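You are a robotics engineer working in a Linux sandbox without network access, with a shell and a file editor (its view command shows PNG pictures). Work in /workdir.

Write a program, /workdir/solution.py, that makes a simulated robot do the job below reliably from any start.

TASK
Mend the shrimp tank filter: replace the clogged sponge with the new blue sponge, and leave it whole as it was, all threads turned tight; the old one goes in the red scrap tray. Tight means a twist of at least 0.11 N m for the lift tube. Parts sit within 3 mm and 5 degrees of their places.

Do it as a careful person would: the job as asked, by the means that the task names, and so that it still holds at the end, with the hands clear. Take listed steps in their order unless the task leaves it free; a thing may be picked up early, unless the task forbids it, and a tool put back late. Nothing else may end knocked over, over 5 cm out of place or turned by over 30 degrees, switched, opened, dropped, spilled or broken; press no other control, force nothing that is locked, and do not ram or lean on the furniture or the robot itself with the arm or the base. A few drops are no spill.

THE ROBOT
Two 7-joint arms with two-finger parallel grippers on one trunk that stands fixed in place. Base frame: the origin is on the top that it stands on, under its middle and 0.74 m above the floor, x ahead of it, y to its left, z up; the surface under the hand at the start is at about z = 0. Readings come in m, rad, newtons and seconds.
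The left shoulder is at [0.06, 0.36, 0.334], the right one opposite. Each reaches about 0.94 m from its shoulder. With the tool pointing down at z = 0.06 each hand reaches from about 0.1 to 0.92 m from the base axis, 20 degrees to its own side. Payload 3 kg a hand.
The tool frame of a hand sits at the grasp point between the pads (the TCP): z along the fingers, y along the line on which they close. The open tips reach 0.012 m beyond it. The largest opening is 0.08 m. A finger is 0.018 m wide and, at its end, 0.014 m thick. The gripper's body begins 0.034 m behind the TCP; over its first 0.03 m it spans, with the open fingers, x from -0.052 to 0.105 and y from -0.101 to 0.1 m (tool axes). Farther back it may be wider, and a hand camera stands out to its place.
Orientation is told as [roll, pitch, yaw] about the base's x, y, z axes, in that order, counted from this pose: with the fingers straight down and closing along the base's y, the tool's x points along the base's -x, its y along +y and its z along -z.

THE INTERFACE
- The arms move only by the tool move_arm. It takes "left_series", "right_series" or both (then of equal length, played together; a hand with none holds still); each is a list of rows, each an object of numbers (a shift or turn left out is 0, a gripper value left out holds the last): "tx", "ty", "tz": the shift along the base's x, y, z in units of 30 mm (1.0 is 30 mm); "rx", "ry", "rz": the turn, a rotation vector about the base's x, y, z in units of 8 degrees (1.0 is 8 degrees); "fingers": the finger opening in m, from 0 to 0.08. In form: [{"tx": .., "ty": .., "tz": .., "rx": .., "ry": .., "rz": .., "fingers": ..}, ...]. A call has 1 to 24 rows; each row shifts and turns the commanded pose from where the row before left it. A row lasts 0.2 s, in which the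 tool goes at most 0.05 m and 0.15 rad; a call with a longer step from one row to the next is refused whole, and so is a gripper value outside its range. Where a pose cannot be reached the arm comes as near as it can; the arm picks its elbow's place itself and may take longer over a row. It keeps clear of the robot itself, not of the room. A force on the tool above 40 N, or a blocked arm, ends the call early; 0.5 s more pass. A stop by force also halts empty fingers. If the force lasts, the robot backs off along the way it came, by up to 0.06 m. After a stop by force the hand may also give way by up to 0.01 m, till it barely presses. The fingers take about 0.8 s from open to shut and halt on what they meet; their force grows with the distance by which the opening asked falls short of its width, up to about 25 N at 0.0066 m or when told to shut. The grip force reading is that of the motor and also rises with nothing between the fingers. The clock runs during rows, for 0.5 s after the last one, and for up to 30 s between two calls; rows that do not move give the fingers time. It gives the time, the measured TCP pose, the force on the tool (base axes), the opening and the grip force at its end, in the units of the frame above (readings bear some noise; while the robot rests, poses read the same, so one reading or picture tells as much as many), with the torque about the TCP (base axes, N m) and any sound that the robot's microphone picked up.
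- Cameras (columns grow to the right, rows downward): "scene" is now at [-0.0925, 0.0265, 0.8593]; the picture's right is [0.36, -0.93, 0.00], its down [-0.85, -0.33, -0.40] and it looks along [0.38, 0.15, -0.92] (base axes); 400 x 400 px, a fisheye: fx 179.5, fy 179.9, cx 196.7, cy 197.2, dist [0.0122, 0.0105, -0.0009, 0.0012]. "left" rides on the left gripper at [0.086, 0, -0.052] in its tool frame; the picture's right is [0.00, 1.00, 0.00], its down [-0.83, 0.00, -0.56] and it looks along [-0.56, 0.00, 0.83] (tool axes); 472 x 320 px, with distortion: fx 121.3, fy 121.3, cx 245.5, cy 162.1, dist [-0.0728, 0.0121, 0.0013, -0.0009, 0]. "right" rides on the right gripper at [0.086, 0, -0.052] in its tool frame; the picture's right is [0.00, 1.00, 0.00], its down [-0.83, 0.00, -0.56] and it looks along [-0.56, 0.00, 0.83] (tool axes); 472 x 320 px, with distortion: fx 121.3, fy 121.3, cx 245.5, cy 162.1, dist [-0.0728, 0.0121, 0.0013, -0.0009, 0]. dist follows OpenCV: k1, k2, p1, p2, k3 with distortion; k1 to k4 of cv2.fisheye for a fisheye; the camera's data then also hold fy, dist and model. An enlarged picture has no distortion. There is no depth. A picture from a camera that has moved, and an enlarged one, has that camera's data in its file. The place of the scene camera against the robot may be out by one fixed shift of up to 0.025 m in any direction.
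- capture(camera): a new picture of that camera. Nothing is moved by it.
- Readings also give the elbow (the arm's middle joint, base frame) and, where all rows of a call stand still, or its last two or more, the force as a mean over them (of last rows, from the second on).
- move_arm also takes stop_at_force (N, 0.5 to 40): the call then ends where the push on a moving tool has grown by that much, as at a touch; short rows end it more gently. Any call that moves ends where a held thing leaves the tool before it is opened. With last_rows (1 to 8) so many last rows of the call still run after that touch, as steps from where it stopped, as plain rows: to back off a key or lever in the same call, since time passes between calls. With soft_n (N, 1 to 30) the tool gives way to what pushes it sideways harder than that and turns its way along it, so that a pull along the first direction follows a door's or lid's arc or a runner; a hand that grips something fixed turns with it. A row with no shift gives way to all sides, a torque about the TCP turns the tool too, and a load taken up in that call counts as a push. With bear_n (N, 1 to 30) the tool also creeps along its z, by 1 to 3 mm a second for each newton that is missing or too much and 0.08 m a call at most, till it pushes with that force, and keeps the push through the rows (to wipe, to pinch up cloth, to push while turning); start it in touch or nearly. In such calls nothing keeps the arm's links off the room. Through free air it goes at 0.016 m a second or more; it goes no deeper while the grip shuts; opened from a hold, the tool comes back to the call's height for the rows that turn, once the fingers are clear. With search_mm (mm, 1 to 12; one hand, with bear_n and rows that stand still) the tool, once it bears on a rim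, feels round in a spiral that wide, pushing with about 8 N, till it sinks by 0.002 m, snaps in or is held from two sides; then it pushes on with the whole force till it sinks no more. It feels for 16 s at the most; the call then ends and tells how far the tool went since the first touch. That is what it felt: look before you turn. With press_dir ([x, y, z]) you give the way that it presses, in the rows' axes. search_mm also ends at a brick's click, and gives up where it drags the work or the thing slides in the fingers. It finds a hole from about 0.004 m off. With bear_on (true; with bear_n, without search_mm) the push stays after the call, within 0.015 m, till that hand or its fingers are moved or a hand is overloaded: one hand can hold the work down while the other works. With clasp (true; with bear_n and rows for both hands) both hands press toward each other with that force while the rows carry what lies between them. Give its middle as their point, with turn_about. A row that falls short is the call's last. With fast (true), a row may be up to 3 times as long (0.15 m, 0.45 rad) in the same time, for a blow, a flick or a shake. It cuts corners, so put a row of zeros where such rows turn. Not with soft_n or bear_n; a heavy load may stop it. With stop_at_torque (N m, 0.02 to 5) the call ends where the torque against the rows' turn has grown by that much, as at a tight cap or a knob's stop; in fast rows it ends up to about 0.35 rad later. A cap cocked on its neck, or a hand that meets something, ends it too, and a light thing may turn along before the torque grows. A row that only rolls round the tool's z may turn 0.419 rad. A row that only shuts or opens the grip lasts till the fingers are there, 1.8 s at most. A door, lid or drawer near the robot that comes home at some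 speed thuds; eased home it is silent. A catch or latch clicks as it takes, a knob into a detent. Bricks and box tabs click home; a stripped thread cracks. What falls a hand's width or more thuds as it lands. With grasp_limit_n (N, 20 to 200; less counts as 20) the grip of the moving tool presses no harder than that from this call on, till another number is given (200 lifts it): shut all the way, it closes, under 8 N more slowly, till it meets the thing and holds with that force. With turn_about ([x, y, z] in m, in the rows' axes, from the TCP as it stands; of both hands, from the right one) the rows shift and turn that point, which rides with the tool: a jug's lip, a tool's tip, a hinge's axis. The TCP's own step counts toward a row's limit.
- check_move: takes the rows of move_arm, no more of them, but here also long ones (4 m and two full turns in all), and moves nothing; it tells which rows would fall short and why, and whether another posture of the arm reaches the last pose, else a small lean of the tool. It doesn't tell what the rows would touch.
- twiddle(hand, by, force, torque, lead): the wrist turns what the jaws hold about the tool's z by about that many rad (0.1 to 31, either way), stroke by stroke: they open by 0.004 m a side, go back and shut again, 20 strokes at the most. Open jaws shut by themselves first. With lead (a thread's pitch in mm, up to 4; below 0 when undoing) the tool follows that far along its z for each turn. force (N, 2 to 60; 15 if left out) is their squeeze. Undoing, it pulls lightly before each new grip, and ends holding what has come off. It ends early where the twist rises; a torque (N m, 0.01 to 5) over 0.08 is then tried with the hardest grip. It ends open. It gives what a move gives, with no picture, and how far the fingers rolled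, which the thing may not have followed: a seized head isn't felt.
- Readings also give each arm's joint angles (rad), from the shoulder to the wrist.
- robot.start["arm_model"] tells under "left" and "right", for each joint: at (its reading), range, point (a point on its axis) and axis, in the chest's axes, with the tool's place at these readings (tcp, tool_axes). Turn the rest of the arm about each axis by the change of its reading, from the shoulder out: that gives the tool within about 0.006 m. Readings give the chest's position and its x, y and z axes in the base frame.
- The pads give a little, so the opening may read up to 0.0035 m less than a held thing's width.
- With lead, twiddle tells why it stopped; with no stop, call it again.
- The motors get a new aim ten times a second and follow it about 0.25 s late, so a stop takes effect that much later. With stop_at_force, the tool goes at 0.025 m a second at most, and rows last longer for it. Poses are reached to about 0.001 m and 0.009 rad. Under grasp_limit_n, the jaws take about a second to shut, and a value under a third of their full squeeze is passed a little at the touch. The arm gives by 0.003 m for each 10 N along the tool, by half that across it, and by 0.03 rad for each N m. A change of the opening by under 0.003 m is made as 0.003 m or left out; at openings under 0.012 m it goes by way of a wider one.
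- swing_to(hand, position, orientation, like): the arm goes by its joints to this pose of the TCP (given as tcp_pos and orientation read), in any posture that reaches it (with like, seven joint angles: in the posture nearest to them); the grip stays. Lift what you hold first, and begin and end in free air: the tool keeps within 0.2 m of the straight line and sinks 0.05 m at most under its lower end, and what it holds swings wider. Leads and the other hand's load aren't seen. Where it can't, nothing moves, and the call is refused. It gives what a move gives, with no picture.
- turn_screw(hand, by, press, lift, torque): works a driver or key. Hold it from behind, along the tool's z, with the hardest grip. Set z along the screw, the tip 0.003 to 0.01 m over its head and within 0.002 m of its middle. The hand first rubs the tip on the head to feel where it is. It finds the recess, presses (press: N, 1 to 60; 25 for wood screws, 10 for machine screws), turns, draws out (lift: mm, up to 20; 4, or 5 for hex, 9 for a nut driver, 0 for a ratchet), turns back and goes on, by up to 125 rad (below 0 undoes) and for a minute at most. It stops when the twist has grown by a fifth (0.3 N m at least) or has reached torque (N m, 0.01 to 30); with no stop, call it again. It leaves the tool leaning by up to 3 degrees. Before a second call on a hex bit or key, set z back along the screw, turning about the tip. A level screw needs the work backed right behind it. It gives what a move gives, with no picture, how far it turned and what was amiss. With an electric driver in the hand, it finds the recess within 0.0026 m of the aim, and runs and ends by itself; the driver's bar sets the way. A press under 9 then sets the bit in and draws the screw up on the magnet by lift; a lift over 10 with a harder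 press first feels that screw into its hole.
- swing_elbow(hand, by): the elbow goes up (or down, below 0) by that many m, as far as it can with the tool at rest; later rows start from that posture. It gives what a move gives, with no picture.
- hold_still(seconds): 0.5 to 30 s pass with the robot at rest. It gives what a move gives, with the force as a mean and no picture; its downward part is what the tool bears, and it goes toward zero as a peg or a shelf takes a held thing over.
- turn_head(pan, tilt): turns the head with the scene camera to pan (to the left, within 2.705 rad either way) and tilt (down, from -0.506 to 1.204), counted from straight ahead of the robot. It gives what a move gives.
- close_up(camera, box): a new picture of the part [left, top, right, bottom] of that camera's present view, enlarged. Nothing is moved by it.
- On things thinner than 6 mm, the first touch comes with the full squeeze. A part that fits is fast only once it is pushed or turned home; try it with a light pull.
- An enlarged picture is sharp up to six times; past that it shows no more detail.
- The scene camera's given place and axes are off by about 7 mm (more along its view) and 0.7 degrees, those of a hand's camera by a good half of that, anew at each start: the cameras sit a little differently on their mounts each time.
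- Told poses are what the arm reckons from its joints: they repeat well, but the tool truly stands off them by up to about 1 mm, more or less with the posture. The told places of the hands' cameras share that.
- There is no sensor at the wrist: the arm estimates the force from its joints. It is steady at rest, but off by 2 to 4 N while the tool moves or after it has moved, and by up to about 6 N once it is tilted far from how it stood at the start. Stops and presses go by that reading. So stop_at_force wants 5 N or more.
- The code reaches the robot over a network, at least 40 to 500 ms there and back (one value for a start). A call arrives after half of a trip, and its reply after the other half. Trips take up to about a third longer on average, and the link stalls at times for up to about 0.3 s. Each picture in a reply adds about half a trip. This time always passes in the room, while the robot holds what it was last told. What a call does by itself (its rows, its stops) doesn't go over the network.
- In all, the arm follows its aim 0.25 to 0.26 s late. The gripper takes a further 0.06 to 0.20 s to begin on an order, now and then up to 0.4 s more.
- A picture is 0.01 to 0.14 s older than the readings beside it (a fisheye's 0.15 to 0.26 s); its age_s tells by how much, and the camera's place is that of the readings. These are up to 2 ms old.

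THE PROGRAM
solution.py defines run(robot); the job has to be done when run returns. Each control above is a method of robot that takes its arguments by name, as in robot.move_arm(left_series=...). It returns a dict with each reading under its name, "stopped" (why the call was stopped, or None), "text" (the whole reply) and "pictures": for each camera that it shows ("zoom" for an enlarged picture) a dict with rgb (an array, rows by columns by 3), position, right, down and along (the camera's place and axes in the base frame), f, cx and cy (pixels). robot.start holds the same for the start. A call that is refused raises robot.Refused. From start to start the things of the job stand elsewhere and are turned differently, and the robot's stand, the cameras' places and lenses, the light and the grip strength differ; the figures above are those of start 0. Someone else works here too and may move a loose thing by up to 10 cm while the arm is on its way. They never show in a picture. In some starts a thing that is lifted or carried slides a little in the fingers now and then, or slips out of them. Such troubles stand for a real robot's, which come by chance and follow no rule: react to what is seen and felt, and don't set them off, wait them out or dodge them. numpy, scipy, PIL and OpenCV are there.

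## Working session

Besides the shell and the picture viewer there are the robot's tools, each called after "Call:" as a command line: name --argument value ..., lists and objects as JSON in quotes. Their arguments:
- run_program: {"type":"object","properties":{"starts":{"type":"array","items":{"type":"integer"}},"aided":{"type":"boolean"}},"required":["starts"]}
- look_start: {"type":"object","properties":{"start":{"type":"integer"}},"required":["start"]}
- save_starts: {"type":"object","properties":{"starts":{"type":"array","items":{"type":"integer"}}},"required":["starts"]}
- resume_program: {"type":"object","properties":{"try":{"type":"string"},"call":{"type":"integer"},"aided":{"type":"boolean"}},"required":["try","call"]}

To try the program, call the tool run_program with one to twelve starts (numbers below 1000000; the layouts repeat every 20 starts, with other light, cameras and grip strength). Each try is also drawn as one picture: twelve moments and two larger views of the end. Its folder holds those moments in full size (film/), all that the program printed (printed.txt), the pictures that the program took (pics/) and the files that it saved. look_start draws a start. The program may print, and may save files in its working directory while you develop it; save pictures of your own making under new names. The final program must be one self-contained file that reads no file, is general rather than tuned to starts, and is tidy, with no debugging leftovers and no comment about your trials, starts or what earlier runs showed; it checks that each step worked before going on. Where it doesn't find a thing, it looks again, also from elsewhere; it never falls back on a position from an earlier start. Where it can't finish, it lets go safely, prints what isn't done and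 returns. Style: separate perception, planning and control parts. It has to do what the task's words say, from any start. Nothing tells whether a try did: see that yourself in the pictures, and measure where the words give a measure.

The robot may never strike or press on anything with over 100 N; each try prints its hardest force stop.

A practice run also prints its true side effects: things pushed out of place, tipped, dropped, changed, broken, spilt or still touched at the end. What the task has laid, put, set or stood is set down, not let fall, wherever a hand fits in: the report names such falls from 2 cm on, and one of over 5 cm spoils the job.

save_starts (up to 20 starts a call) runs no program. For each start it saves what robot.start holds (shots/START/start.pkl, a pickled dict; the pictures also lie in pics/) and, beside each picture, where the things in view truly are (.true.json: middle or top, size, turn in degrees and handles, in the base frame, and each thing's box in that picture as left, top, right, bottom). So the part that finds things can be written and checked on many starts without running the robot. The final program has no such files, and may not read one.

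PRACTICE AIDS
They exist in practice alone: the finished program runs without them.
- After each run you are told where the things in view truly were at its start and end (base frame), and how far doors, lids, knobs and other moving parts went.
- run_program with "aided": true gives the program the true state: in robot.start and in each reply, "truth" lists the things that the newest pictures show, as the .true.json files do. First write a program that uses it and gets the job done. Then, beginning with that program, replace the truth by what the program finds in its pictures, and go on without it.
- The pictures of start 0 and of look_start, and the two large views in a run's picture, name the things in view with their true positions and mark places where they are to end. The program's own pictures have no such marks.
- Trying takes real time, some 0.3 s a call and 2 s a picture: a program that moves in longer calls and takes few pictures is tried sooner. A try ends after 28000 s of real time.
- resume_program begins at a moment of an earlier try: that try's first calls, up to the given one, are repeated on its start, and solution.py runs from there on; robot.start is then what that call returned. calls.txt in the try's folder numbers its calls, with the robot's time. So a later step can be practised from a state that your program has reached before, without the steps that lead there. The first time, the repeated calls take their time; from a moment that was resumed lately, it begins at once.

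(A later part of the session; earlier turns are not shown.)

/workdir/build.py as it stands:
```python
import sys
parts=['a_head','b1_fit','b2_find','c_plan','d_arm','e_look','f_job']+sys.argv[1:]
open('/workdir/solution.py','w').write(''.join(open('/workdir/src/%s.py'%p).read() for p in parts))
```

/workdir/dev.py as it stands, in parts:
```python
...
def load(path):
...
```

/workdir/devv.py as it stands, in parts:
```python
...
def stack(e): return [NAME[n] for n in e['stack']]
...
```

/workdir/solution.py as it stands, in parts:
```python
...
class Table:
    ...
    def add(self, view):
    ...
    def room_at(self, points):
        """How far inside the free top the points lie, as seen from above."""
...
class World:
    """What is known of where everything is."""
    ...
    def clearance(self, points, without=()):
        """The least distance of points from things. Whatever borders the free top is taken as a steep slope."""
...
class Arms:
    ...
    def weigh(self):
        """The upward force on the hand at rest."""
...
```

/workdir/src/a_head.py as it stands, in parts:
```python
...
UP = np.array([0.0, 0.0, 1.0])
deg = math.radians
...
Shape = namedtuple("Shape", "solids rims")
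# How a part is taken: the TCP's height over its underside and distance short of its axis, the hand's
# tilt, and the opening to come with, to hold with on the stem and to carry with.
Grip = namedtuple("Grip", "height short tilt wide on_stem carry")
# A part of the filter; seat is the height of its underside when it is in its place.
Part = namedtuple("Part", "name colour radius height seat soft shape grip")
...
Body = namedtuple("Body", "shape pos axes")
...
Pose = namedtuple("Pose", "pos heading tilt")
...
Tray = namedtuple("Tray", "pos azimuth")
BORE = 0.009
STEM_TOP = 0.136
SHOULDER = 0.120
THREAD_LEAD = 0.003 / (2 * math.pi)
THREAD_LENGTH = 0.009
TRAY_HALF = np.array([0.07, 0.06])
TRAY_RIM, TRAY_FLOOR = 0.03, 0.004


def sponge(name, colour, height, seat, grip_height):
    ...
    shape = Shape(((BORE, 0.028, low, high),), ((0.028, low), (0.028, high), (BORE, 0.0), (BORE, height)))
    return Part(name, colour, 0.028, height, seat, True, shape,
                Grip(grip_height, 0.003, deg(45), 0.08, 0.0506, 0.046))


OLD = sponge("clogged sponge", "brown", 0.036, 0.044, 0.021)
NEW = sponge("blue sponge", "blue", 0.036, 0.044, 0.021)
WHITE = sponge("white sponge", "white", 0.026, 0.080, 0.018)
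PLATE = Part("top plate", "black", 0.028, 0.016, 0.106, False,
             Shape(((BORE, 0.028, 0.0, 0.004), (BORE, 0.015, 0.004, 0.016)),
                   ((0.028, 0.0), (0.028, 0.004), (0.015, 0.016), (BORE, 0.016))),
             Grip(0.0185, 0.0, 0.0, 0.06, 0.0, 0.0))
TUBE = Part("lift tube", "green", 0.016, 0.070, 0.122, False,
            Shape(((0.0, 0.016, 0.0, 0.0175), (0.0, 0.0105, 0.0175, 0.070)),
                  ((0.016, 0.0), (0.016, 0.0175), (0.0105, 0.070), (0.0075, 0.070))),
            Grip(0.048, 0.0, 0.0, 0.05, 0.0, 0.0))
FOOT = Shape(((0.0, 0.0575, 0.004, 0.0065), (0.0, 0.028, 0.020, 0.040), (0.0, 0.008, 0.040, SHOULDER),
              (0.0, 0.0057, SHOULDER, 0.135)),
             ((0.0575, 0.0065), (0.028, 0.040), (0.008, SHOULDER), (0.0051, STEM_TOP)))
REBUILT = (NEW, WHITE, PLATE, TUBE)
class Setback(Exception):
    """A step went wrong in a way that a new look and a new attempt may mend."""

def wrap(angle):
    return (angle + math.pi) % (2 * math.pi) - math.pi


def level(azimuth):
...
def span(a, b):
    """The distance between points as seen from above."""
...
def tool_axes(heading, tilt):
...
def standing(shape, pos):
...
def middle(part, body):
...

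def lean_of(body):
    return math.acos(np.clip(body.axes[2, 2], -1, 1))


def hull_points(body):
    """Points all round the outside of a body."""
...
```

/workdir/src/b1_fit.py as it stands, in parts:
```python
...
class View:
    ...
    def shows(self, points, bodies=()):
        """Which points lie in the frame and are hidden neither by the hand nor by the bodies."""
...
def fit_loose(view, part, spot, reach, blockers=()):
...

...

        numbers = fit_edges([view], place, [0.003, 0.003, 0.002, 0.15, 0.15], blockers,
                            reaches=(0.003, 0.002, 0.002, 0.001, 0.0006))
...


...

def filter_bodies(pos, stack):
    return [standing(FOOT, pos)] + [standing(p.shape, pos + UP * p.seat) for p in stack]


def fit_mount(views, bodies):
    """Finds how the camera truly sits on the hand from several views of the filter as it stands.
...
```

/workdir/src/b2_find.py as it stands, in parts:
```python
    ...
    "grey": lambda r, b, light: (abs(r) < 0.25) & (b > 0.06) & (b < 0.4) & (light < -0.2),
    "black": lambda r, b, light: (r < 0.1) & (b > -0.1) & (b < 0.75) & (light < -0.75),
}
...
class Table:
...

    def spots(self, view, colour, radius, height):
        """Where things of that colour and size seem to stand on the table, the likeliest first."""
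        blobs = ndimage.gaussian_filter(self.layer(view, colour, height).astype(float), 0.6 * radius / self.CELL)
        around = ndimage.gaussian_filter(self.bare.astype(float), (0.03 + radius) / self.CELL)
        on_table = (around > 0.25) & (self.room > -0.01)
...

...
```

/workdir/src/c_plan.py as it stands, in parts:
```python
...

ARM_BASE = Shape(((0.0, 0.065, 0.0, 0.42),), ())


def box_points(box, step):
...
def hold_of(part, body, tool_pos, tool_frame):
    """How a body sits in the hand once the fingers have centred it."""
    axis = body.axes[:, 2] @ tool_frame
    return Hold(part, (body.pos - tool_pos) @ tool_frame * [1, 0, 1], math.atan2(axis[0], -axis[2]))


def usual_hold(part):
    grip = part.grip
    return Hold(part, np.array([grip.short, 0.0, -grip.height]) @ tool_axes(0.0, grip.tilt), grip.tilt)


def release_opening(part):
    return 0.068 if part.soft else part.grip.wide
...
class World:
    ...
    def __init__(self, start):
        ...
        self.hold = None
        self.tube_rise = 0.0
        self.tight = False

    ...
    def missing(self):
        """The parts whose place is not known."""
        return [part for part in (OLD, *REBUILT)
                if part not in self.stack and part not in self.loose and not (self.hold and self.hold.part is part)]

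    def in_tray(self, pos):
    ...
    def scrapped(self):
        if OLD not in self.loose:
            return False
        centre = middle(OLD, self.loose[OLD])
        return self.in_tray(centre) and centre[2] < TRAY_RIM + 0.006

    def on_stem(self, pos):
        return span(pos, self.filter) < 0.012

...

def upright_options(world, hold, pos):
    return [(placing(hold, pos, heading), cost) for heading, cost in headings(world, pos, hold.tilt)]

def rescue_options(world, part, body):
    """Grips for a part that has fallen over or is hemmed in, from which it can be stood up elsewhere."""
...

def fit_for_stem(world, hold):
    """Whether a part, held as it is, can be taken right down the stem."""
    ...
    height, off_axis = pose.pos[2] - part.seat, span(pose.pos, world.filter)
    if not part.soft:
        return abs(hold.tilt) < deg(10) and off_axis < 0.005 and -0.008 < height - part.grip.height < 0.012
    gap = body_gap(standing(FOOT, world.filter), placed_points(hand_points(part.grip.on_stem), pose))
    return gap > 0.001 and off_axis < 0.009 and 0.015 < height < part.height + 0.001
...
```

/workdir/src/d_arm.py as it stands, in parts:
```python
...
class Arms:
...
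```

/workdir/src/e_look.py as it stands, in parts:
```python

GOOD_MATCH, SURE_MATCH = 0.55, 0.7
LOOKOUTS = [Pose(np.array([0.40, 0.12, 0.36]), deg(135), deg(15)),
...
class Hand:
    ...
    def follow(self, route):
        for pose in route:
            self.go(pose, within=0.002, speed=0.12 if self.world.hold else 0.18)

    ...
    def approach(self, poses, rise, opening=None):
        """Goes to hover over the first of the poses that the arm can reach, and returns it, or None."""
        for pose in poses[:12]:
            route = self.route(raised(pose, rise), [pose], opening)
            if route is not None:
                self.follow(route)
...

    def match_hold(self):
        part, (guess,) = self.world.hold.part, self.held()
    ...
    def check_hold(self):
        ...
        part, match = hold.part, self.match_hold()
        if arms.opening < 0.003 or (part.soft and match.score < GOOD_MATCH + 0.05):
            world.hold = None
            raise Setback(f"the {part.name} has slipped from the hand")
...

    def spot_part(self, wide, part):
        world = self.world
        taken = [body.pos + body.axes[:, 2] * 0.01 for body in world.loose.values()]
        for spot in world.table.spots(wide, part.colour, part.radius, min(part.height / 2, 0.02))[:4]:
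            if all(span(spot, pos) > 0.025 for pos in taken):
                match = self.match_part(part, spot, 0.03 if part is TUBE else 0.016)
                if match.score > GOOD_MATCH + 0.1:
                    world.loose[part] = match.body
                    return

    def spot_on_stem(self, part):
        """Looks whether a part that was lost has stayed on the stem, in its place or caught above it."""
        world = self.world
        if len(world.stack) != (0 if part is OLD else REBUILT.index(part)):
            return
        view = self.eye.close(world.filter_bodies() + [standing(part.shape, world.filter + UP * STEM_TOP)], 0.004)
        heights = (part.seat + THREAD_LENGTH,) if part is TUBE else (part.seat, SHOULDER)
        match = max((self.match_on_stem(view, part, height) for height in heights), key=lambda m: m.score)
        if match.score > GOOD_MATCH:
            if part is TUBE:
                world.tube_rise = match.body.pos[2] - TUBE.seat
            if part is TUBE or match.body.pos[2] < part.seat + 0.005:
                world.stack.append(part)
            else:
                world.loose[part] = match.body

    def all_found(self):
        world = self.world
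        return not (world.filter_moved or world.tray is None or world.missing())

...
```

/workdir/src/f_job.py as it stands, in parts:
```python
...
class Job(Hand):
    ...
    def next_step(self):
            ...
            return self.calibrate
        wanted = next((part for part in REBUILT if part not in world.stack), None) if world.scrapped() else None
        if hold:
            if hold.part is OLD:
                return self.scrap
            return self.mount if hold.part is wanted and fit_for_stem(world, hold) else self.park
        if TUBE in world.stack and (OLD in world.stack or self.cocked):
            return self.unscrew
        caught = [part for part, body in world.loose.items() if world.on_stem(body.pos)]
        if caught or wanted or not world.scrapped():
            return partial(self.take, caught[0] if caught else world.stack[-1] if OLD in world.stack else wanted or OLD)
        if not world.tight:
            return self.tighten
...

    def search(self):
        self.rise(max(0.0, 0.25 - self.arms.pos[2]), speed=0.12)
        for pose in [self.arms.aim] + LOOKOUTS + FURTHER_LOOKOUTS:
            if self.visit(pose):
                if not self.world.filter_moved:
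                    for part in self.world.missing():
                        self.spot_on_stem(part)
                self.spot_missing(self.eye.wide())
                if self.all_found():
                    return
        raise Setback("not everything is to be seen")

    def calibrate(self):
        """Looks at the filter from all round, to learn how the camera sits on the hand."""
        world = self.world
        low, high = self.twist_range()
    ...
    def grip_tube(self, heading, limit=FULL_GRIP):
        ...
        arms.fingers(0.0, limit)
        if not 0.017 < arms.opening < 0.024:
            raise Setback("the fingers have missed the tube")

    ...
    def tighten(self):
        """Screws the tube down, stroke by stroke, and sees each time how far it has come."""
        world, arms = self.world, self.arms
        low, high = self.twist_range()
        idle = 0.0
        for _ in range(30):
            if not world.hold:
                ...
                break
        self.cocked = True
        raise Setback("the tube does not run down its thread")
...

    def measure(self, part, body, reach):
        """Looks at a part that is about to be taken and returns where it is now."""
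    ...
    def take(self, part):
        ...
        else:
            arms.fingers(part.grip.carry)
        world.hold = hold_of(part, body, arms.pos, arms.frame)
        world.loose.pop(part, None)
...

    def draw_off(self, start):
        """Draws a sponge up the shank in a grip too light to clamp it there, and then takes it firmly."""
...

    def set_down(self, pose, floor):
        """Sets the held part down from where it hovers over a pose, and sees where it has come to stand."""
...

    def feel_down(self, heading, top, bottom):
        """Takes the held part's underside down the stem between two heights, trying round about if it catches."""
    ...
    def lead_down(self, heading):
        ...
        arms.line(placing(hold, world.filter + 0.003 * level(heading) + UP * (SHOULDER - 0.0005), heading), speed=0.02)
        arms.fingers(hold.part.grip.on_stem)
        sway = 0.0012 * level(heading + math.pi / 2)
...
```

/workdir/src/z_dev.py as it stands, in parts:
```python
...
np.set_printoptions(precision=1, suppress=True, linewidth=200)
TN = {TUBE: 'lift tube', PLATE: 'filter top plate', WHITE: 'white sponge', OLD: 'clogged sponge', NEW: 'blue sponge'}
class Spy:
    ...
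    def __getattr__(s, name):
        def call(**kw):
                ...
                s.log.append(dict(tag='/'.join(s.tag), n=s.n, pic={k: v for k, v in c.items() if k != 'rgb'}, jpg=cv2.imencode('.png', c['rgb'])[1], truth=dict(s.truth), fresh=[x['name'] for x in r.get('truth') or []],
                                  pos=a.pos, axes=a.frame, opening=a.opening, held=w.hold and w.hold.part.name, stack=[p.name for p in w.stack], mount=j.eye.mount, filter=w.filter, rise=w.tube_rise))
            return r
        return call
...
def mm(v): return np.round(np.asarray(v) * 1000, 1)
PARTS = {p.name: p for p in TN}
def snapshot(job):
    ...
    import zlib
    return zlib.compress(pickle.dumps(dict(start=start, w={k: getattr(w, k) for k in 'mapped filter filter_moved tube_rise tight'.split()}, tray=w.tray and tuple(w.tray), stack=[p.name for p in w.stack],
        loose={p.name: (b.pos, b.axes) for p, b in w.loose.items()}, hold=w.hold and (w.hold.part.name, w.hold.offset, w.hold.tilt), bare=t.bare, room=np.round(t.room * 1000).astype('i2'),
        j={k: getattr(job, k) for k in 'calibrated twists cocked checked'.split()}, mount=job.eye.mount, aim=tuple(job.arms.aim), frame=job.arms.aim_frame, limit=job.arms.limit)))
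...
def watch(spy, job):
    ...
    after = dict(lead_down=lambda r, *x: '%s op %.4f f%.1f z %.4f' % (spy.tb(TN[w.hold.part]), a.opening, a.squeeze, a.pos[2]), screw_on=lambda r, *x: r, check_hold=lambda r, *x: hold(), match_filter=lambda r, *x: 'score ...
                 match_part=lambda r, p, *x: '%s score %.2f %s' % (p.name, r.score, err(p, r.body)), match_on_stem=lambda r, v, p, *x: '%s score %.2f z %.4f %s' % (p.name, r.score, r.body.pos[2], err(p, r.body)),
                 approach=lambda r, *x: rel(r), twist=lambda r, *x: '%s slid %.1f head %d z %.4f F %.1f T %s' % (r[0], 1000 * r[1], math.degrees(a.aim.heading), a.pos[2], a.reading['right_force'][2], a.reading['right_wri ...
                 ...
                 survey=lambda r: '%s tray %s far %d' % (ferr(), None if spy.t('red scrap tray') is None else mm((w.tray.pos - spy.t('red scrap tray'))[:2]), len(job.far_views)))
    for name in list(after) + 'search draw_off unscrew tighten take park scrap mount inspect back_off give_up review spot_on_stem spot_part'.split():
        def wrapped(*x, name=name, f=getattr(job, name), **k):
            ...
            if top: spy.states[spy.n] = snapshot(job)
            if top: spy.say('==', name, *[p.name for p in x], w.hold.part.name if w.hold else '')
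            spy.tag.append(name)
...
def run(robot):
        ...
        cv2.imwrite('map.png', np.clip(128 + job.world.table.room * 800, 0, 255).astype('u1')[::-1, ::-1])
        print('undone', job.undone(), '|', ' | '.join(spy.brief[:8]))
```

```bash
cd /workdir && cat > ed.py <<'EOF'
def edit(path, *pairs):
    s = open(path).read()
    for a, b in zip(pairs[::2], pairs[1::2]):
        assert s.count(a) == 1, (path, s.count(a), a)
        s = s.replace(a, b)
    open(path, 'w').write(s)
def swap(path, start, end, new):
    s = open(path).read()
    i = s.index(start); j = s.index(end, i + 1) if end else len(s)
    open(path, 'w').write(s[:i] + new + s[j:])
EOF
cat > e1.py <<'EOF'
from ed import *
edit('src/a_head.py',
'''# tilt, and the opening to come with, to hold with on the stem and to carry with.
Grip = namedtuple("Grip", "height short tilt wide on_stem carry")''',
'''# tilt, the opening to come with, and the opening while it is carried.
Grip = namedtuple("Grip", "height short tilt wide shut")''',
'''    return Part(name, colour, 0.028, height, seat, True, shape,
                Grip(grip_height, 0.003, deg(45), 0.08, 0.0506, 0.046))''',
'''    return Part(name, colour, 0.028, height, seat, True, shape, Grip(grip_height, 0.003, deg(45), 0.08, 0.046))''',
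'''Part("top plate", "black",''', '''Part("top plate", "dark",''',
'''             Grip(0.0185, 0.0, 0.0, 0.06, 0.0, 0.0))
''', '''             Grip(0.0185, 0.0, 0.0, 0.06, 0.029))
UPTURNED = PLATE._replace(shape=Shape(((BORE, 0.015, 0.0, 0.012), (BORE, 0.028, 0.012, 0.016)),
                                      ((0.015, 0.0), (0.028, 0.012), (0.028, 0.016), (BORE, 0.016))),
                          grip=Grip(0.019, 0.0, 0.0, 0.08, 0.055))
''',
'Grip(0.048, 0.0, 0.0, 0.05, 0.0, 0.0))', 'Grip(0.048, 0.0, 0.0, 0.05, 0.020))',
'''TRAY_RIM, TRAY_FLOOR = 0.03, 0.004
''', '''TRAY_RIM, TRAY_FLOOR = 0.03, 0.004
SLIDING_GRIP = 0.0506  # the opening that holds a sponge without clamping it on the stem
''',
'''def lean_of(body):''', '''def upended(part, body, shape):
    """The same body, described from its other end."""
    return Body(shape, body.pos + body.axes[:, 2] * part.height, body.axes * [-1, 1, -1])


def lean_of(body):''')

edit('src/b1_fit.py',
'''    if not part.soft:
        guesses.append(resting(part, spot, 0.0, math.pi))
''', '',
'[0.003, 0.003, 0.002, 0.15, 0.15]', '[0.003, 0.003, 0.003, 0.15, 0.15]',
'''def filter_bodies(pos, stack):
    return [standing(FOOT, pos)] + [standing(p.shape, pos + UP * p.seat) for p in stack]


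''', '')

edit('src/b2_find.py',
'''"black": lambda r, b, light: (r < 0.1) & (b > -0.1) & (b < 0.75) & (light < -0.75),''',
'''"dark": lambda r, b, light: (r < 0.1) & (b < 0.75) & (((b > -0.1) & (light < -0.75)) | ((b > 0.06) & (light < -0.35))),''',
'''    def spots(self, view, colour, radius, height):
        """Where things of that colour and size seem to stand on the table, the likeliest first."""
        blobs = ndimage.gaussian_filter(self.layer(view, colour, height).astype(float), 0.6 * radius / self.CELL)
''', '''    def spots(self, view, colour, radius, height, known=()):
        """Where things of that colour and size seem to stand among the known bodies, the likeliest first."""
        layer = self.layer(view, colour, height)
        layer[layer] = view.shows(self.cells[layer.ravel()], known)
        blobs = ndimage.gaussian_filter(layer.astype(float), 0.6 * radius / self.CELL)
''')

edit('src/c_plan.py',
'''def usual_hold(part):
    grip = part.grip
''', '''def usual_hold(part, **changes):
    grip = part.grip._replace(**changes)
''',
'''        self.tube_rise = 0.0
''', '''        self.laid_in_tray = False
        self.tube_rise = 0.0
''',
'''        return [part for part in (OLD, *REBUILT)
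                if part not in self.stack and part not in self.loose and not (self.hold and self.hold.part is part)]
''', '''        known = [part.name for part in (*self.stack, *self.loose, *(self.hold or [])[:1])]
        return [part for part in (OLD, *REBUILT) if part.name not in known]

    def fits_next(self, part):
        """Whether the stack reaches just up to a part's seat."""
        return math.isclose(part.seat, NEW.seat + sum(below.height for below in self.stack))
''',
'''        if OLD not in self.loose:
            return False
        centre = middle(OLD, self.loose[OLD])
        return self.in_tray(centre) and centre[2] < TRAY_RIM + 0.006
''', '''        return self.laid_in_tray and OLD in self.loose and self.in_tray(middle(OLD, self.loose[OLD]))
''',
'hand_points(part.grip.on_stem)', 'hand_points(SLIDING_GRIP)')
swap('src/c_plan.py', 'def rescue_options', 'def fit_for_stem', '''def awkward_options(body, point, ways, opening):
    """Grips round a point of a body, for (heading, awkwardness) pairs, at each tilt that clears it and the table."""
    cloud, options = hand_points(opening), []
    for heading, cost in ways:
        for tilt in map(deg, (-35, -28, -20, -10, 0, 15, 30, 45, 52)):
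            points = placed_points(cloud, Pose(point, heading, tilt))
            lift = max(0.0, 0.003 - points[:, 2].min())
            if lift < 0.007 and body_gap(body, points + lift * UP) > 0.002:
                options.append((Pose(point + lift * UP, heading, tilt), cost + 0.3 * lift + 0.003 * abs(tilt)))
    return options


def stand_up_options(world, part, body):
    """Grips for a part that has fallen over or is hemmed in, from which it can be stood up elsewhere."""
    cloud, options = hand_points(part.grip.wide), []
    ends = [body, upended(part, body, part.shape)] if part.soft and lean_of(body) > deg(60) else [body]
    for end in ends:
        ways = headings(world, end.pos, 0.0)
        if lean_of(end) > UPRIGHT:
            toward, least = math.atan2(end.axes[1, 2], end.axes[0, 2]), world.bearing(end.pos) + deg(20)
            ways = [(least + (heading - least) % (2 * math.pi), 0.0) for heading in (toward, toward + math.pi)]
        for pose, cost in awkward_options(end, end.pos + end.axes[:, 2] * part.grip.height, ways, part.grip.wide):
            hold = hold_of(part, end, pose.pos, tool_axes(pose.heading, pose.tilt))
            if deg(-45) < hold.tilt < deg(80) and placed_points(cloud, placing(hold, np.zeros(3), 0.0))[:, 2].min() > 0.004:
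                options.append((pose, cost + 0.008 * max(0.0, -hold.tilt)))
    return options


def dragging_options(world, part, body):
    """Grips that need only bring a part away from where it lies: the jaws will turn it as they shut."""
    toward = math.atan2(body.axes[1, 2], body.axes[0, 2])
    askew = [(heading, cost, abs(math.sin(heading - toward)) * math.sin(lean_of(body)))
             for heading, cost in headings(world, body.pos, math.pi / 4)]
    ways = [(heading, cost + 0.01 * skew) for heading, cost, skew in askew if part is not TUBE or skew < 0.8]
    return awkward_options(body, middle(part, body), ways, 0.08)


def toppling_options(world, hold, spot):
    """Poses that rest a plate on its rim, as nearly upright as the hand can tilt over the table."""
    cloud = hand_points(hold.part.grip.wide)
    for tilt in map(deg, range(-50, 0, 2)):
        height = -hull_points(held_body(hold, np.zeros(3), tool_axes(0.0, tilt)))[:, 2].min()
        if placed_points(cloud, Pose(UP * height, 0.0, tilt))[:, 2].min() > 0.004:
            break
    return [(Pose(spot + UP * height, heading, tilt), cost) for heading, cost in headings(world, spot, 0.0)]


''')
edit('src/c_plan.py', 'ARM_BASE = Shape(((0.0, 0.065, 0.0, 0.42),), ())\n', 'ARM_BASE = Shape(((0.0, 0.065, 0.0, 0.42),), ())\nUPRIGHT = deg(8)\n')

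edit('src/e_look.py',
'GOOD_MATCH, SURE_MATCH = 0.55, 0.7', 'GOOD_MATCH, CLEAR_MATCH, SURE_MATCH = 0.55, 0.62, 0.7',
'speed=0.12 if self.world.hold else 0.18)', 'speed=0.12)',
'''        for pose in poses[:12]:
            route = self.route(raised(pose, rise), [pose], opening)
''', '''        for pose in varied(poses):
            route = self.route(raised(pose, rise), [pose], opening)
''',
'''        if arms.opening < 0.003 or (part.soft and match.score < GOOD_MATCH + 0.05):
''', '''        if not (match.score > CLEAR_MATCH if part.soft else abs(arms.opening - part.grip.shut) < 0.004):
''')
swap('src/e_look.py', '    def spot_part', '    def all_found', '''    def spot_part(self, wide, part):
        world = self.world
        for spot in world.table.spots(wide, part.colour, part.radius, min(part.height / 2, 0.02), world.bodies())[:4]:
            sides = (PLATE, UPTURNED) if part.name == PLATE.name else (part,)
            matches = {side: self.match_part(side, spot, 0.03 if part is TUBE else 0.016) for side in sides}
            side = max(sides, key=lambda s: matches[s].score)
            centre = middle(side, matches[side].body)
            if matches[side].score > CLEAR_MATCH and all(body_gap(b, centre[None]) > 0.004 for b in world.bodies()):
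                world.loose[side] = matches[side].body
                return

    def spot_on_stem(self, part):
        """Looks whether a part that was lost has stayed on the stem, in its place or caught above it."""
        world = self.world
        if not world.fits_next(part):
            return
        view = self.eye.close(world.filter_bodies() + [standing(part.shape, world.filter + UP * STEM_TOP)], 0.004)
        heights = (part.seat + THREAD_LENGTH,) if part is TUBE else (part.seat, SHOULDER, STEM_TOP - 0.005)
        match = max((self.match_on_stem(view, part, height) for height in heights), key=lambda m: m.score)
        above = match.body.pos[2] - part.seat
        if match.score > CLEAR_MATCH and above > -0.003:
            if part is TUBE:
                world.tube_rise = above
            if part is TUBE or above < 0.005:
                world.stack.append(part)
            else:
                world.loose[part] = match.body

''')
edit('src/c_plan.py', 'def upright_options', '''def varied(poses):
    """The first few of the ranked poses, and after them only such as differ widely from those before."""
    chosen = poses[:6]
    for pose in poses[6:]:
        if all(turn_between(pose, other) > deg(18) for other in chosen):
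            chosen.append(pose)
    return chosen[:20]


def upright_options''')

edit('src/f_job.py',
'''        wanted = next((part for part in REBUILT if part not in world.stack), None) if world.scrapped() else None
        if hold:
            if hold.part is OLD:
                return self.scrap
            return self.mount if hold.part is wanted and fit_for_stem(world, hold) else self.park
        if TUBE in world.stack and (OLD in world.stack or self.cocked):
            return self.unscrew
        caught = [part for part, body in world.loose.items() if world.on_stem(body.pos)]
        if caught or wanted or not world.scrapped():
            return partial(self.take, caught[0] if caught else world.stack[-1] if OLD in world.stack else wanted or OLD)
''', '''        wanted = world.wanted()
        if hold:
            if hold.part is OLD:
                return self.scrap
            return self.mount if hold.part.name == wanted.name and fit_for_stem(world, hold) else self.park
        if UPTURNED in world.stack:
            return self.turn_over
        if wanted is TUBE and TUBE in world.stack or self.cocked:
            return self.unscrew
        if wanted:
            return partial(self.take, wanted)
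''')
EOF
python3 e1.py
```

```text
(no output)
```

```bash
cd /workdir && cat > e2.py <<'EOF'
from ed import *
swap('src/f_job.py', '        wanted = world.wanted()', '        if not world.tight:', '''        if hold and hold.part is OLD:
            return self.scrap
        if hold:
            return self.mount if world.scrapped() and world.fits_next(hold.part) and fit_for_stem(world, hold) else self.park
        if TUBE in world.stack and (OLD in world.stack or self.cocked):
            return self.unscrew
        if UPTURNED in world.stack:
            return self.turn_over
        if world.next_to_take():
            return partial(self.take, world.next_to_take())
''')
edit('src/c_plan.py', '''    def on_stem(self, pos):
''', '''    def next_to_take(self):
        loose = [part for part in self.loose if part is not OLD]
        astray = [part for part, body in self.loose.items() if self.on_stem(body.pos)]
        astray += [part for part in loose if self.in_tray(middle(part, self.loose[part]))]
        if astray:
            return astray[0]
        if not self.scrapped():
            return self.stack[-1] if OLD in self.stack else OLD
        return next(filter(self.fits_next, loose), None)

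    def body_of(self, part):
        return self.loose.get(part) or standing(part.shape, self.filter + UP * part.seat)

    def forget(self, part):
        self.loose.pop(part, None)
        if part in self.stack:
            self.stack.remove(part)
        if part is OLD:
            self.laid_in_tray = False

    def on_stem(self, pos):
''',
'''    axis = body.axes[:, 2] @ tool_frame
''', '''    if part.soft and body.axes[:, 2] @ tool_frame[:, 2] > 0:
        body = upended(part, body, part.shape)
    axis = body.axes[:, 2] @ tool_frame
''',
'''def release_opening(part):''', '''def resting_hold(hold):
    """A hold as it counts for setting down: where the hand cannot tilt far enough, the part is rested on its edge."""
    cloud = hand_points(0.08)
    palm = cloud[cloud[:, 2] < -0.03]
    for tilt in np.linspace(hold.tilt, 0.0, 50):
        frame = tool_axes(0.0, tilt)
        body = held_body(hold, np.zeros(3), frame)
        lowest = hull_points(body)[:, 2].min()
        if (palm @ frame[2]).min() > lowest + 0.003:
            break
    return hold if tilt == hold.tilt else Hold(hold.part, np.r_[body.pos[:2], lowest] @ frame, tilt)


def release_opening(part):''')
swap('src/c_plan.py', 'def toppling_options', 'def fit_for_stem', '')

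swap('src/f_job.py', '    def search(self):', '    def calibrate', '''    def search(self):
        world = self.world
        self.rise(max(0.0, 0.25 - self.arms.pos[2]), speed=0.12)
        about = [Pose(world.filter + UP * 0.23, world.bearing(world.filter) + deg(turn), 0.0) for turn in (100, 190, 280)]
        for pose in [self.arms.aim, *about, *LOOKOUTS, *FURTHER_LOOKOUTS]:
            if self.visit(pose):
                self.spot_missing(self.eye.wide())
                if not world.filter_moved:
                    for part in world.missing():
                        self.spot_on_stem(part)
                if self.all_found():
                    return
        raise Setback("not everything is to be seen")

''')
swap('src/f_job.py', '        idle = 0.0\n', '        self.cocked = True', '''        idle, stalls = 0.0, 0
        for _ in range(30):
            if not world.hold:
                self.grip_tube(high, SOFT_GRIP)
            before, start = world.tube_rise, arms.aim.heading
            stalls += self.screw_on(low)
            swept = start - arms.aim.heading
            self.let_go_of_tube()
            self.measure_tube()
            idle = idle + swept if before - world.tube_rise < 0.4 * swept * THREAD_LEAD else 0.0
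            if world.tube_rise < 0.003 and (stalls > 1 or idle > deg(600)):
                world.tight = True
                self.rise(0.055)
                return
            if stalls > 1 or idle > deg(700):
                break
''')
edit('src/f_job.py', '''        """Screws the tube down, stroke by stroke, and sees each time how far it has come."""''',
'''        """Screws the tube down, stroke by stroke, until it is seen to be seated and has stalled in two grips."""''',
'''        if not 0.017 < arms.opening < 0.024:
''', '''        if not self.jaws_fit(TUBE):
''')
edit('src/e_look.py', '''    def match_hold(self):''', '''    def jaws_fit(self, part):
        """Whether the jaws stand as wide as a hard part is where it is gripped."""
        return abs(self.arms.opening - part.grip.shut) < 0.004

    def match_hold(self):''', 'else abs(arms.opening - part.grip.shut) < 0.004):', 'else self.jaws_fit(part)):')

swap('src/f_job.py', '    def measure(self', '    def draw_off', '''    def measure(self, part, reach):
        """Looks where exactly a part is."""
        world, body = self.world, self.world.body_of(part)
        if part in world.stack:
            self.check_filter()
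            return
        if world.on_stem(body.pos):
            match = self.match_on_stem(self.eye.close([body], reach), part, body.pos[2])
        else:
            match = self.match_part(part, middle(part, body), reach)
        if match.score < GOOD_MATCH:
            del world.loose[part]
            raise Setback(f"the {part.name} is not where it was")
        world.loose[part] = match.body

    def close_in(self, part, options, opening):
        """Brings the open jaws round a part, by eye, and tells whether there was a way."""
        world, body = self.world, self.world.body_of(part)
        on_stem = world.on_stem(body.pos)
        rise = max(0.05, STEM_TOP + 0.01 - body.pos[2]) if on_stem else 0.05
        poses = rank_poses(world, options, hand_points(opening), rise, (part, FOOT) if on_stem else (part,))
        pose = self.approach(poses, rise, opening)
        if pose is None:
            return False
        self.arms.fingers(opening)
        self.review()
        for height, reach in [(rise, 0.014)] + [(0.0, 0.008)] * (not on_stem):
            self.measure(part, reach)
            last, body = body, world.body_of(part)
            shift, alike = middle(part, body) - middle(part, last), body.axes[:, 2] @ last.axes[:, 2]
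            if np.linalg.norm(shift) > reach or (abs(alike) if part.soft else alike) < math.cos(deg(12)):
                raise Setback(f"the {part.name} has moved")
            if height or span(shift, 0) > 0.002:
                pose = pose._replace(pos=pose.pos + shift * [1, 1, 0])
                self.go(raised(pose, height), within=0.0008)
                self.lower(pose)
        return True

    def take(self, part, holds=None):
        world, arms, body = self.world, self.arms, self.world.body_of(part)
        on_stem, holds = world.on_stem(body.pos), holds or [usual_hold(part)]
        options = [option for hold in holds for option in upright_options(world, hold, body.pos)]
        if lean_of(body) > UPRIGHT or not self.close_in(part, options, part.grip.wide):
            if on_stem:
                raise Setback(f"there is no way to the {part.name}")
            if not self.close_in(part, stand_up_options(world, part, body), part.grip.wide):
                return self.drag_clear(part)
        if part.soft and on_stem:
            arms.pinch(SLIDING_GRIP)
        else:
            arms.fingers(part.grip.shut if part.soft else 0.0)
        hold = hold_of(part, world.body_of(part), arms.pos, arms.frame)
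        world.forget(part)
        if not (part.soft or self.jaws_fit(part)):
            raise Setback(f"the fingers have missed the {part.name}")
        world.hold = hold
        if part.soft and on_stem:
            self.draw_off(arms.aim)
        self.lift_clear()

    def drag_clear(self, part):
        """Moves a part that cannot be taken properly where it lies to a place with more room."""
        world, arms = self.world, self.arms
        if not self.close_in(part, dragging_options(world, part, world.loose[part]), 0.08):
            raise Setback(f"there is no way to the {part.name}")
        arms.fingers(0.0, SOFT_GRIP)
        depth = max(0.017, arms.pos[2] - hull_points(world.loose[part])[:, 2].min())
        world.forget(part)
        self.rise(0.04)
        pose = self.hover_over_free_spot(Hold(part, -depth * arms.frame[2], arms.aim.tilt), 0.08)
        self.line(pose, stop_at_force=6)
        arms.fingers(0.08)
        self.rise(0.05)

    def turn_over(self):
        """Takes the upturned plate off the stem from the side, so that the hand can swing it nearly right way up."""
        world, arms = self.world, self.arms
        self.take(UPTURNED, [usual_hold(UPTURNED, height=0.014, short=0.005, tilt=deg(tilt)) for tilt in (88, 78)])
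        world.hold = hold_of(PLATE, upended(UPTURNED, self.held()[0], PLATE.shape), arms.pos, arms.frame)
        self.park()

''')
edit('src/f_job.py', 'arms.fingers(part.grip.carry)\n                if arms.squeeze', 'arms.fingers(part.grip.shut)\n                if arms.squeeze',
     'arms.fingers(hold.part.grip.on_stem)', 'arms.fingers(SLIDING_GRIP)')
EOF
python3 e2.py
```

```text
(no output)
```

```bash
cd /workdir && cat > e3.py <<'EOF'
from ed import *
edit('src/f_job.py', '''arms.pos, arms.frame)
        self.park()
''', '''arms.pos, arms.frame)
''')
swap('src/f_job.py', '    def set_down(self', '    def feel_down', '''    def set_down(self, pose):
        """Sets the held part down from where it hovers over a pose, and sees where it has come to stand."""
        world, part = self.world, self.world.hold.part
        spot = held_body(resting_hold(world.hold), pose.pos, tool_axes(pose.heading, pose.tilt)).pos
        self.review()
        self.check_hold()
        pose = placing(resting_hold(world.hold), spot, pose.heading)
        upright = abs(pose.tilt - world.hold.tilt) < deg(20)
        self.go(raised(pose, max(0.01, self.arms.pos[2] - pose.pos[2])))
        self.touch_down(pose)
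        self.release(0.05)
        if part is OLD:
            world.laid_in_tray = world.in_tray(spot)
        if upright:
            world.loose[part] = standing(part.shape, spot)
            self.measure(part, 0.008)

    def hover_over_free_spot(self, hold, opening):
        for spot in free_spots(self.world, hold.part):
            poses = rank_poses(self.world, upright_options(self.world, hold, spot), self.cloud(opening), 0.03)
            pose = self.approach(poses, 0.03, opening)
            if pose is not None:
                return pose
        raise Setback(f"there is no place for the {hold.part.name}")

    def park(self):
        hold = resting_hold(self.world.hold)
        self.set_down(self.hover_over_free_spot(hold, release_opening(hold.part)))

    def scrap(self):
        world, opening = self.world, release_opening(OLD)
        poses = rank_poses(world, tray_options(world, resting_hold(world.hold)), self.cloud(opening), 0.0, least=0.001)
        pose = self.approach(poses, 0.045)
        if pose is not None:
            self.set_down(pose)
        elif abs(world.hold.tilt - OLD.grip.tilt) > deg(5) or not self.regripped:
            self.regripped = True
            self.park()
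        else:
            raise Setback("there is no way into the tray")

''')
EOF
grep -n "def scrap" -A 12 src/f_job.py
```

```text
396:    def scrap(self):
397-        world = self.world
398-        poses = rank_poses(world, tray_options(world, world.hold), self.cloud(release_opening(OLD)), 0.0, least=0.001)
399-        pose = self.approach(poses, 0.045)
400-        if pose is None:
401-            if abs(world.hold.tilt) > deg(25):
402-                return self.park()
403-            raise Setback("there is no way into the tray")
404-        self.set_down(pose, TRAY_FLOOR)
405-
406-    def feel_down(self, heading, top, bottom):
407-        """Takes the held part's underside down the stem between two heights, trying round about if it catches."""
408-        world = self.world
```

```bash
cd /workdir && python3 - <<'EOF'
import re
s=open('e3.py').read()
s=s.replace('''        elif abs(world.hold.tilt - OLD.grip.tilt) > deg(5) or not self.regripped:
            self.regripped = True
            self.park()''','''        elif abs(world.hold.tilt) > deg(25):
            self.park()''')
s+='''
edit('src/f_job.py', """    def take(self, part, holds=None):
""", """    def take(self, part):
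""", """        on_stem, holds = world.on_stem(body.pos), holds or [usual_hold(part)]
        options = [option for hold in holds for option in upright_options(world, hold, body.pos)]
""", """        on_stem = world.on_stem(body.pos)
        options = [option for hold in holds_for(part, on_stem) for option in upright_options(world, hold, body.pos)]
""", """        self.take(UPTURNED, [usual_hold(UPTURNED, height=0.014, short=0.005, tilt=deg(tilt)) for tilt in (88, 78)])
""", """        self.take(UPTURNED)
""", """pose = next((p for p in poses[:12] if""", """pose = next((p for p in varied(poses) if""")
edit('src/c_plan.py', """def resting_hold(hold):""", """def holds_for(part, on_stem):
    \\"\\"\\"The ways to take an upright part that suit what is to be done with it next.\\"\\"\\"
    if part is UPTURNED and on_stem:
        return [usual_hold(part, height=0.014, short=0.005, tilt=deg(tilt)) for tilt in (88, 78)]
    if part is OLD and not on_stem:
        return [usual_hold(part, short=0.0, tilt=0.0)]
    return [usual_hold(part)]


def resting_hold(hold):""", "upright_options(world, hold, pos)[:9]]", "upright_options(world, hold, pos)[1::2]]",
"for a in (-0.02, 0.0, 0.02):", "for a in (-0.02, 0.0, 0.02):")
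swap('src/f_job.py', '    def do(self):', '        if self.undone():', """    def do(self):
        setbacks, shaken = Counter(), False
        for _ in range(150):
            step = self.back_off if shaken else self.next_step()
            if step is None or max(setbacks.values(), default=0) > 5:
                break
            try:
                step()
                shaken = False
            except (Setback, self.robot.Refused) as setback:
                print(f"Setback: {setback}.")
                setbacks[str(setback)] += 1
                shaken = True
""")
edit('src/a_head.py', 'from collections import namedtuple', 'from collections import Counter, namedtuple')
'''
open('e3.py','w').write(s)
EOF
python3 e3.py && python3 build.py z_dev && python3 -c "import solution" && python3 -m pyflakes solution.py 2>/dev/null | head; sed -n '/def mount/,/def undone/p' src/f_job.py
```

```text
    def mount(self):
        world, arms, part = self.world, self.arms, self.world.hold.part
        above = STEM_TOP + 0.008
        rise = above - part.seat
        options = upright_options(world, world.hold, world.filter + UP * part.seat)
        if part is TUBE:
            options = [(placing(world.hold, world.filter + UP * part.seat, self.twist_range()[1]), 0.0)]
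        poses = rank_poses(world, options, hand_points(release_opening(part)), rise, (FOOT,))
        pose = next((p for p in varied(poses) if self.route(raised(p, rise), [p]) is not None), None)
        if pose is None:
            raise Setback(f"there is no way to the stem for the {part.name}")
        hover = raised(pose, rise)
        sidesteps = [0.06 * level(pose.heading + deg(a)) for a in (180, 135, 225, 90, 270)] if part.soft else []
        if not any(self.visit(hover._replace(pos=hover.pos + step)) for step in sidesteps + [np.zeros(3)]):
            raise Setback(f"there is no way to the stem for the {part.name}")
        self.check_hold()
        self.review()
        self.check_filter()
        if not self.visit(placing(world.hold, world.filter + UP * above, pose.heading)):
            raise Setback(f"there is no way to the stem for the {part.name}")
        self.check_hold()
        if not fit_for_stem(world, world.hold):
            return
        if part is TUBE:
            nudge = self.feel_down(pose.heading, above, STEM_TOP - 0.0025)
            self.touch_down(placing(world.hold, world.filter + nudge + UP * (part.seat + THREAD_LENGTH), pose.heading))
            world.stack.append(TUBE)
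            world.tube_rise = THREAD_LENGTH
            return self.tighten()
        if part.soft:
            self.feel_down(pose.heading, above, SHOULDER + 0.006)
            self.lead_down(pose.heading)
        else:
            nudge = self.feel_down(pose.heading, above, SHOULDER - 0.007)
            self.touch_down(placing(world.hold, world.filter + nudge + UP * part.seat, pose.heading))
        self.release(max(0.03, pose.pos[2] + rise - arms.pos[2]))
        self.spot_on_stem(part)
        if part not in world.stack:
            raise Setback(f"the {part.name} is not in its place")

    # ---- the end, and setbacks

    def inspect(self):
        """Stands clear, and sees that the filter is whole and the clogged sponge still in the tray."""
        if not any(self.visit(pose) for pose in LOOKOUTS):
            raise Setback("there is no way to stand clear")
        self.review()
        self.check_filter()
        self.checked = True

    def back_off(self):
        """After a setback: frees the hand and lifts it to where it can look about."""
        world, arms = self.world, self.arms
        arms.sync()
        if world.hold and (world.hold.part in world.stack or (world.hold.part.soft and arms.squeeze > CLAMPING)):
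            world.hold = None
        if world.hold:
            self.lift_clear()
            return
        arms.fingers(min(0.08, max(0.05, arms.opening + 0.016)))
        near_filter = world.filter is not None and span(arms.pos, world.filter) < 0.06
        self.rise(max(0.0, (0.225 if near_filter else 0.11) - arms.pos[2]))

    def undone(self):
```

```bash
cd /workdir && python3 - <<'EOF'
from ed import *
edit('src/e_look.py', '''        match = max((self.match_on_stem(view, part, height) for height in heights), key=lambda m: m.score)
''', '''        matches = [(side, self.match_on_stem(view, side, height)) for side in sides_of(part) for height in heights]
        part, match = max(matches, key=lambda found: found[1].score)
''', '''            sides = (PLATE, UPTURNED) if part.name == PLATE.name else (part,)
            matches = {side: self.match_part(side, spot, 0.03 if part is TUBE else 0.016) for side in sides}
            side = max(sides, key=lambda s: matches[s].score)
            centre = middle(side, matches[side].body)
            if matches[side].score > CLEAR_MATCH and all(body_gap(b, centre[None]) > 0.004 for b in world.bodies()):
                world.loose[side] = matches[side].body
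                return
''', '''            matches = [(side, self.match_part(side, spot, 0.03 if part is TUBE else 0.016)) for side in sides_of(part)]
            side, match = max(matches, key=lambda found: found[1].score)
            centre = middle(side, match.body)[None]
            if match.score > CLEAR_MATCH and all(body_gap(body, centre) > 0.004 for body in world.bodies()):
                world.loose[side] = match.body
                return
''')
edit('src/a_head.py', 'def wrap(angle):', '''def sides_of(part):
    """The ways up in which a part may be found, as far as they differ."""
    return (PLATE, UPTURNED) if part in (PLATE, UPTURNED) else (part,)


def wrap(angle):''')
edit('src/z_dev.py', "NEW: 'blue sponge'}", "NEW: 'blue sponge', UPTURNED: 'filter top plate'}",
"PARTS = {p.name: p for p in TN}", "def pn(p): return 'upturned' if p is UPTURNED else p.name\nPARTS = {pn(p): p for p in TN}",
"'mapped filter filter_moved tube_rise tight'", "'mapped filter filter_moved tube_rise tight laid_in_tray'",
"stack=[p.name for p in w.stack],\n        loose={p.name: (b.pos", "stack=[pn(p) for p in w.stack],\n        loose={pn(p): (b.pos",
"hold=w.hold and (w.hold.part.name, w.hold.offset", "hold=w.hold and (pn(w.hold.part), w.hold.offset",
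"held=w.hold and w.hold.part.name, stack=[p.name for p in w.stack]", "held=w.hold and pn(w.hold.part), stack=[pn(p) for p in w.stack], loose={pn(p): (b.pos, b.axes) for p, b in w.loose.items()}",
"'search draw_off unscrew", "'search draw_off drag_clear turn_over unscrew",
"spy.say('==', name, *[p.name for p in x], w.hold.part.name if w.hold else '')", "spy.say('==', name, *[pn(p) for p in x], pn(w.hold.part) if w.hold else '')\n            if name == 'drag_clear': spy.say('== drag_clear')",
"'%s score %.2f %s' % (p.name, r.score", "'%s score %.2f %s' % (pn(p), r.score",
"'%s score %.2f z %.4f %s' % (p.name,", "'%s score %.2f z %.4f %s' % (pn(p),",
"' | '.join(spy.brief[:8])", "' | '.join(b[:45] for b in spy.brief[:10])")
EOF
cat > src/x_drop.py <<'EOF'


DROP_SEED, DROP_P, DROP_MAX = 1, 0.55, 4
def PREPARE(spy, job):
    w, a = job.world, job.arms
    rng = np.random.default_rng(int(spy.start['pictures']['right']['rgb'].sum()) % 100000 + DROP_SEED)
    follow, seen, state = job.follow, set(), dict(busy=False, n=0)
    def follow2(route):
        h = w.hold
        if h and spy.tag and spy.tag[0] in ('park', 'scrap', 'mount') and not state['busy'] and (h.part.name, spy.tag[0]) not in seen and abs(h.tilt - h.part.grip.tilt) < 0.2 and h.part is not UPTURNED:
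            seen.add((h.part.name, spy.tag[0]))
            if state['n'] < DROP_MAX and rng.random() < (DROP_P if not h.part.soft else DROP_P * 0.7):
                state['busy'] = True
                for k in range(40):
                    r = rng.uniform(0.06, 0.11) if rng.random() < 0.45 else rng.uniform(0.11, 0.22)
                    pos = w.filter + r * level(rng.uniform(0, 2 * math.pi))
                    if w.table.room_at(pos[None])[0] < 0.13 or span(pos, w.left_shoulder) < 0.2 or span(pos, 0) < 0.18: continue
                    tilt = deg(rng.uniform(-42, -25)) if h.part.soft else deg(rng.uniform(0, 40)) if h.part is TUBE else deg(rng.uniform(95, 105)) if k < 25 else 0.5
                    pose = Pose(pos + UP * rng.uniform(0.15, 0.19), w.bearing(pos) + deg(rng.uniform(60, 130) if h.part is not TUBE else rng.uniform(80, 330)), tilt)
                    if w.clearance(placed_points(job.cloud(0.08), pose)) > 0.01 and placed_points(job.cloud(0.08), pose)[:, 2].min() > 0.03 and job.visit(pose):
                        state['n'] += 1; a.fingers(0.08); a.weigh(); a.weigh(); a.fingers(0.0 if not h.part.soft else 0.046); job.eye.wide()
                        spy.say('== DROP', h.part.name, 'at', mm(pos), 'r %.3f' % r, spy.tb(TN[h.part])); state['busy'] = False
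                        job.check_hold()
                        raise Setback('dropped but believed held')
                state['busy'] = False
        follow(route)
    job.follow = follow2
EOF
python3 build.py z_dev x_drop && python3 -c "import solution"
cat > t_plan2.py <<'EOF'
import pickle, zlib, time, solution as S
from solution import *
st = pickle.loads(zlib.decompress(pickle.load(open('runs/023_start46/states.pkl','rb'))[143]))
w = World(st['start']); vars(w).update(st['w']); w.tray = Tray(*st['tray']); w.stack=[NEW,WHITE]; w.table.room = st['room']/1000; w.table.bare=st['bare']
print(w.filter, w.fits_next(PLATE), w.fits_next(TUBE), w.missing())
for h in holds_for(UPTURNED, True):
    t=time.time(); ps = rank_poses(w, upright_options(w,h,w.filter+UP*PLATE.seat), hand_points(.08), .05, (UPTURNED,FOOT)); print(len(ps), [round(math.degrees(p.heading-w.bearing(p.pos))) for p in varied(ps)], time.time()-t)
    p=ps[0]; F=tool_axes(p.heading,p.tilt); hp=hold_of(PLATE, upended(UPTURNED, held_body(h,p.pos,F), PLATE.shape), p.pos, F); r=resting_hold(hp); print(math.degrees(hp.tilt), math.degrees(r.tilt), placing(r,np.zeros(3),0).pos)
for part in (OLD,WHITE,PLATE,TUBE,UPTURNED): print(part.name, resting_hold(usual_hold(part)).tilt)
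for part in (TUBE, NEW, WHITE):
  for r in (0.07,0.1,0.2):
    out=[]
    for az in range(0,360,45):
        b = resting(part, w.filter + r*level(deg(-70)), deg(az), deg(96 if part is TUBE else 90)); w.loose={part:b}
        t=time.time(); o=stand_up_options(w,part,b); ps=rank_poses(w,o,hand_points(part.grip.wide),.05,(part,)); t1=time.time()-t
        d=dragging_options(w,part,b); ds=rank_poses(w,d,hand_points(.08),.05,(part,))
        out.append('%d/%d%s d%d/%d'%(len(ps),len(o), '(%d,%d)'%(math.degrees(ps[0].heading-w.bearing(ps[0].pos)),math.degrees(ps[0].tilt)) if ps else '', len(ds),len(d)))
    print(part.name,r,' | '.join(out), '%.1f %.1f'%(t1,time.time()-t))
EOF
python3 t_plan2.py
```

```text
[0.2 0.2 0. ] True False [Part(name='clogged sponge', colour='brown', radius=0.028, height=0.036, seat=0.044, soft=True, shape=Shape(solids=((0.009, 0.028, 0.001, 0.034999999999999996),), rims=((0.028, 0.001), (0.028, 0.034999999999999996), (0.009, 0.0), (0.009, 0.036))), grip=Grip(height=0.021, short=0.003, tilt=0.7853981633974483, wide=0.08, shut=0.046)), Part(name='top plate', colour='dark', radius=0.028, height=0.016, seat=0.106, soft=False, shape=Shape(solids=((0.009, 0.028, 0.0, 0.004), (0.009, 0.015, 0.004, 0.016)), rims=((0.028, 0.0), (0.028, 0.004), (0.015, 0.016), (0.009, 0.016))), grip=Grip(height=0.0185, short=0.0, tilt=0.0, wide=0.06, shut=0.029)), Part(name='lift tube', colour='green', radius=0.016, height=0.07, seat=0.122, soft=False, shape=Shape(solids=((0.0, 0.016, 0.0, 0.0175), (0.0, 0.0105, 0.0175, 0.07)), rims=((0.016, 0.0), (0.016, 0.0175), (0.0105, 0.07), (0.0075, 0.07))), grip=Grip(height=0.048, short=0.0, tilt=0.0, wide=0.05, shut=0.02))]
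7 [70, 60, 50, 40, 80, 310] 0.014782428741455078
-92.00000000000001 -35.673469387755105 [0. 0. 0.]
9 [70, 60, 80, 50, 40, 90, 310] 0.015790700912475586
-102.00000000000001 -37.46938775510204 [0. 0. 0.]
clogged sponge 0.7853981633974483
white sponge 0.7853981633974483
top plate 0.0
lift tube 0.0
top plate 0.0
lift tube 0.07 0/3 d3/155 | 0/3 d2/121 | 0/3 d9/101 | 0/3 d8/139 | 0/3 d3/146 | 0/3 d1/114 | 3/3(195,-20) d11/90 | 3/3(241,-20) d12/138 0.0 0.1
lift tube 0.1 3/3(288,-28) d29/154 | 0/3 d16/123 | 0/3 d44/117 | 0/3 d37/131 | 0/3 d24/148 | 3/3(151,-20) d14/98 | 3/3(197,-20) d41/90 | 3/3(243,-20) d50/138 0.0 0.2
lift tube 0.2 1/3(116,52) d125/149 | 2/3(340,-20) d105/115 | 2/3(24,-20) d105/123 | 2/3(68,-20) d116/138 | 3/3(113,-20) d121/140 | 3/3(159,-20) d101/106 | 2/3(205,-20) d98/106 | 0/3 d111/130 0.0 0.3
blue sponge 0.07 0/2 d38/239 | 0/2 d39/243 | 1/2(194,-35) d34/246 | 1/2(240,-35) d38/240 | 0/2 d38/237 | 0/2 d39/244 | 1/2(194,-35) d35/246 | 1/2(240,-35) d39/239 0.0 0.2
blue sponge 0.1 1/2(287,-35) d91/239 | 1/2(151,-35) d92/244 | 1/2(196,-35) d92/245 | 1/2(242,-35) d87/239 | 1/2(287,-35) d91/239 | 1/2(151,-35) d96/244 | 1/2(196,-35) d92/246 | 1/2(242,-35) d88/242 0.0 0.3
blue sponge 0.2 1/2(114,-35) d225/239 | 2/2(159,-35) d228/244 | 2/2(24,-35) d226/244 | 1/2(69,-35) d223/239 | 1/2(114,-35) d226/240 | 2/2(159,-35) d228/245 | 2/2(24,-35) d228/244 | 1/2(69,-35) d226/239 0.0 0.6
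white sponge 0.07 0/0 d42/261 | 0/0 d41/261 | 0/0 d40/261 | 0/0 d41/261 | 0/0 d41/261 | 0/0 d41/261 | 0/0 d40/261 | 0/0 d41/261 0.0 0.2
white sponge 0.1 0/0 d96/261 | 0/0 d97/261 | 0/0 d98/261 | 0/0 d99/261 | 0/0 d98/261 | 0/0 d98/261 | 0/0 d99/261 | 0/0 d96/261 0.0 0.3
white sponge 0.2 0/0 d243/261 | 0/0 d244/261 | 0/0 d243/261 | 0/0 d243/261 | 0/0 d243/261 | 0/0 d243/261 | 0/0 d244/261 | 0/0 d243/261 0.0 0.6
```

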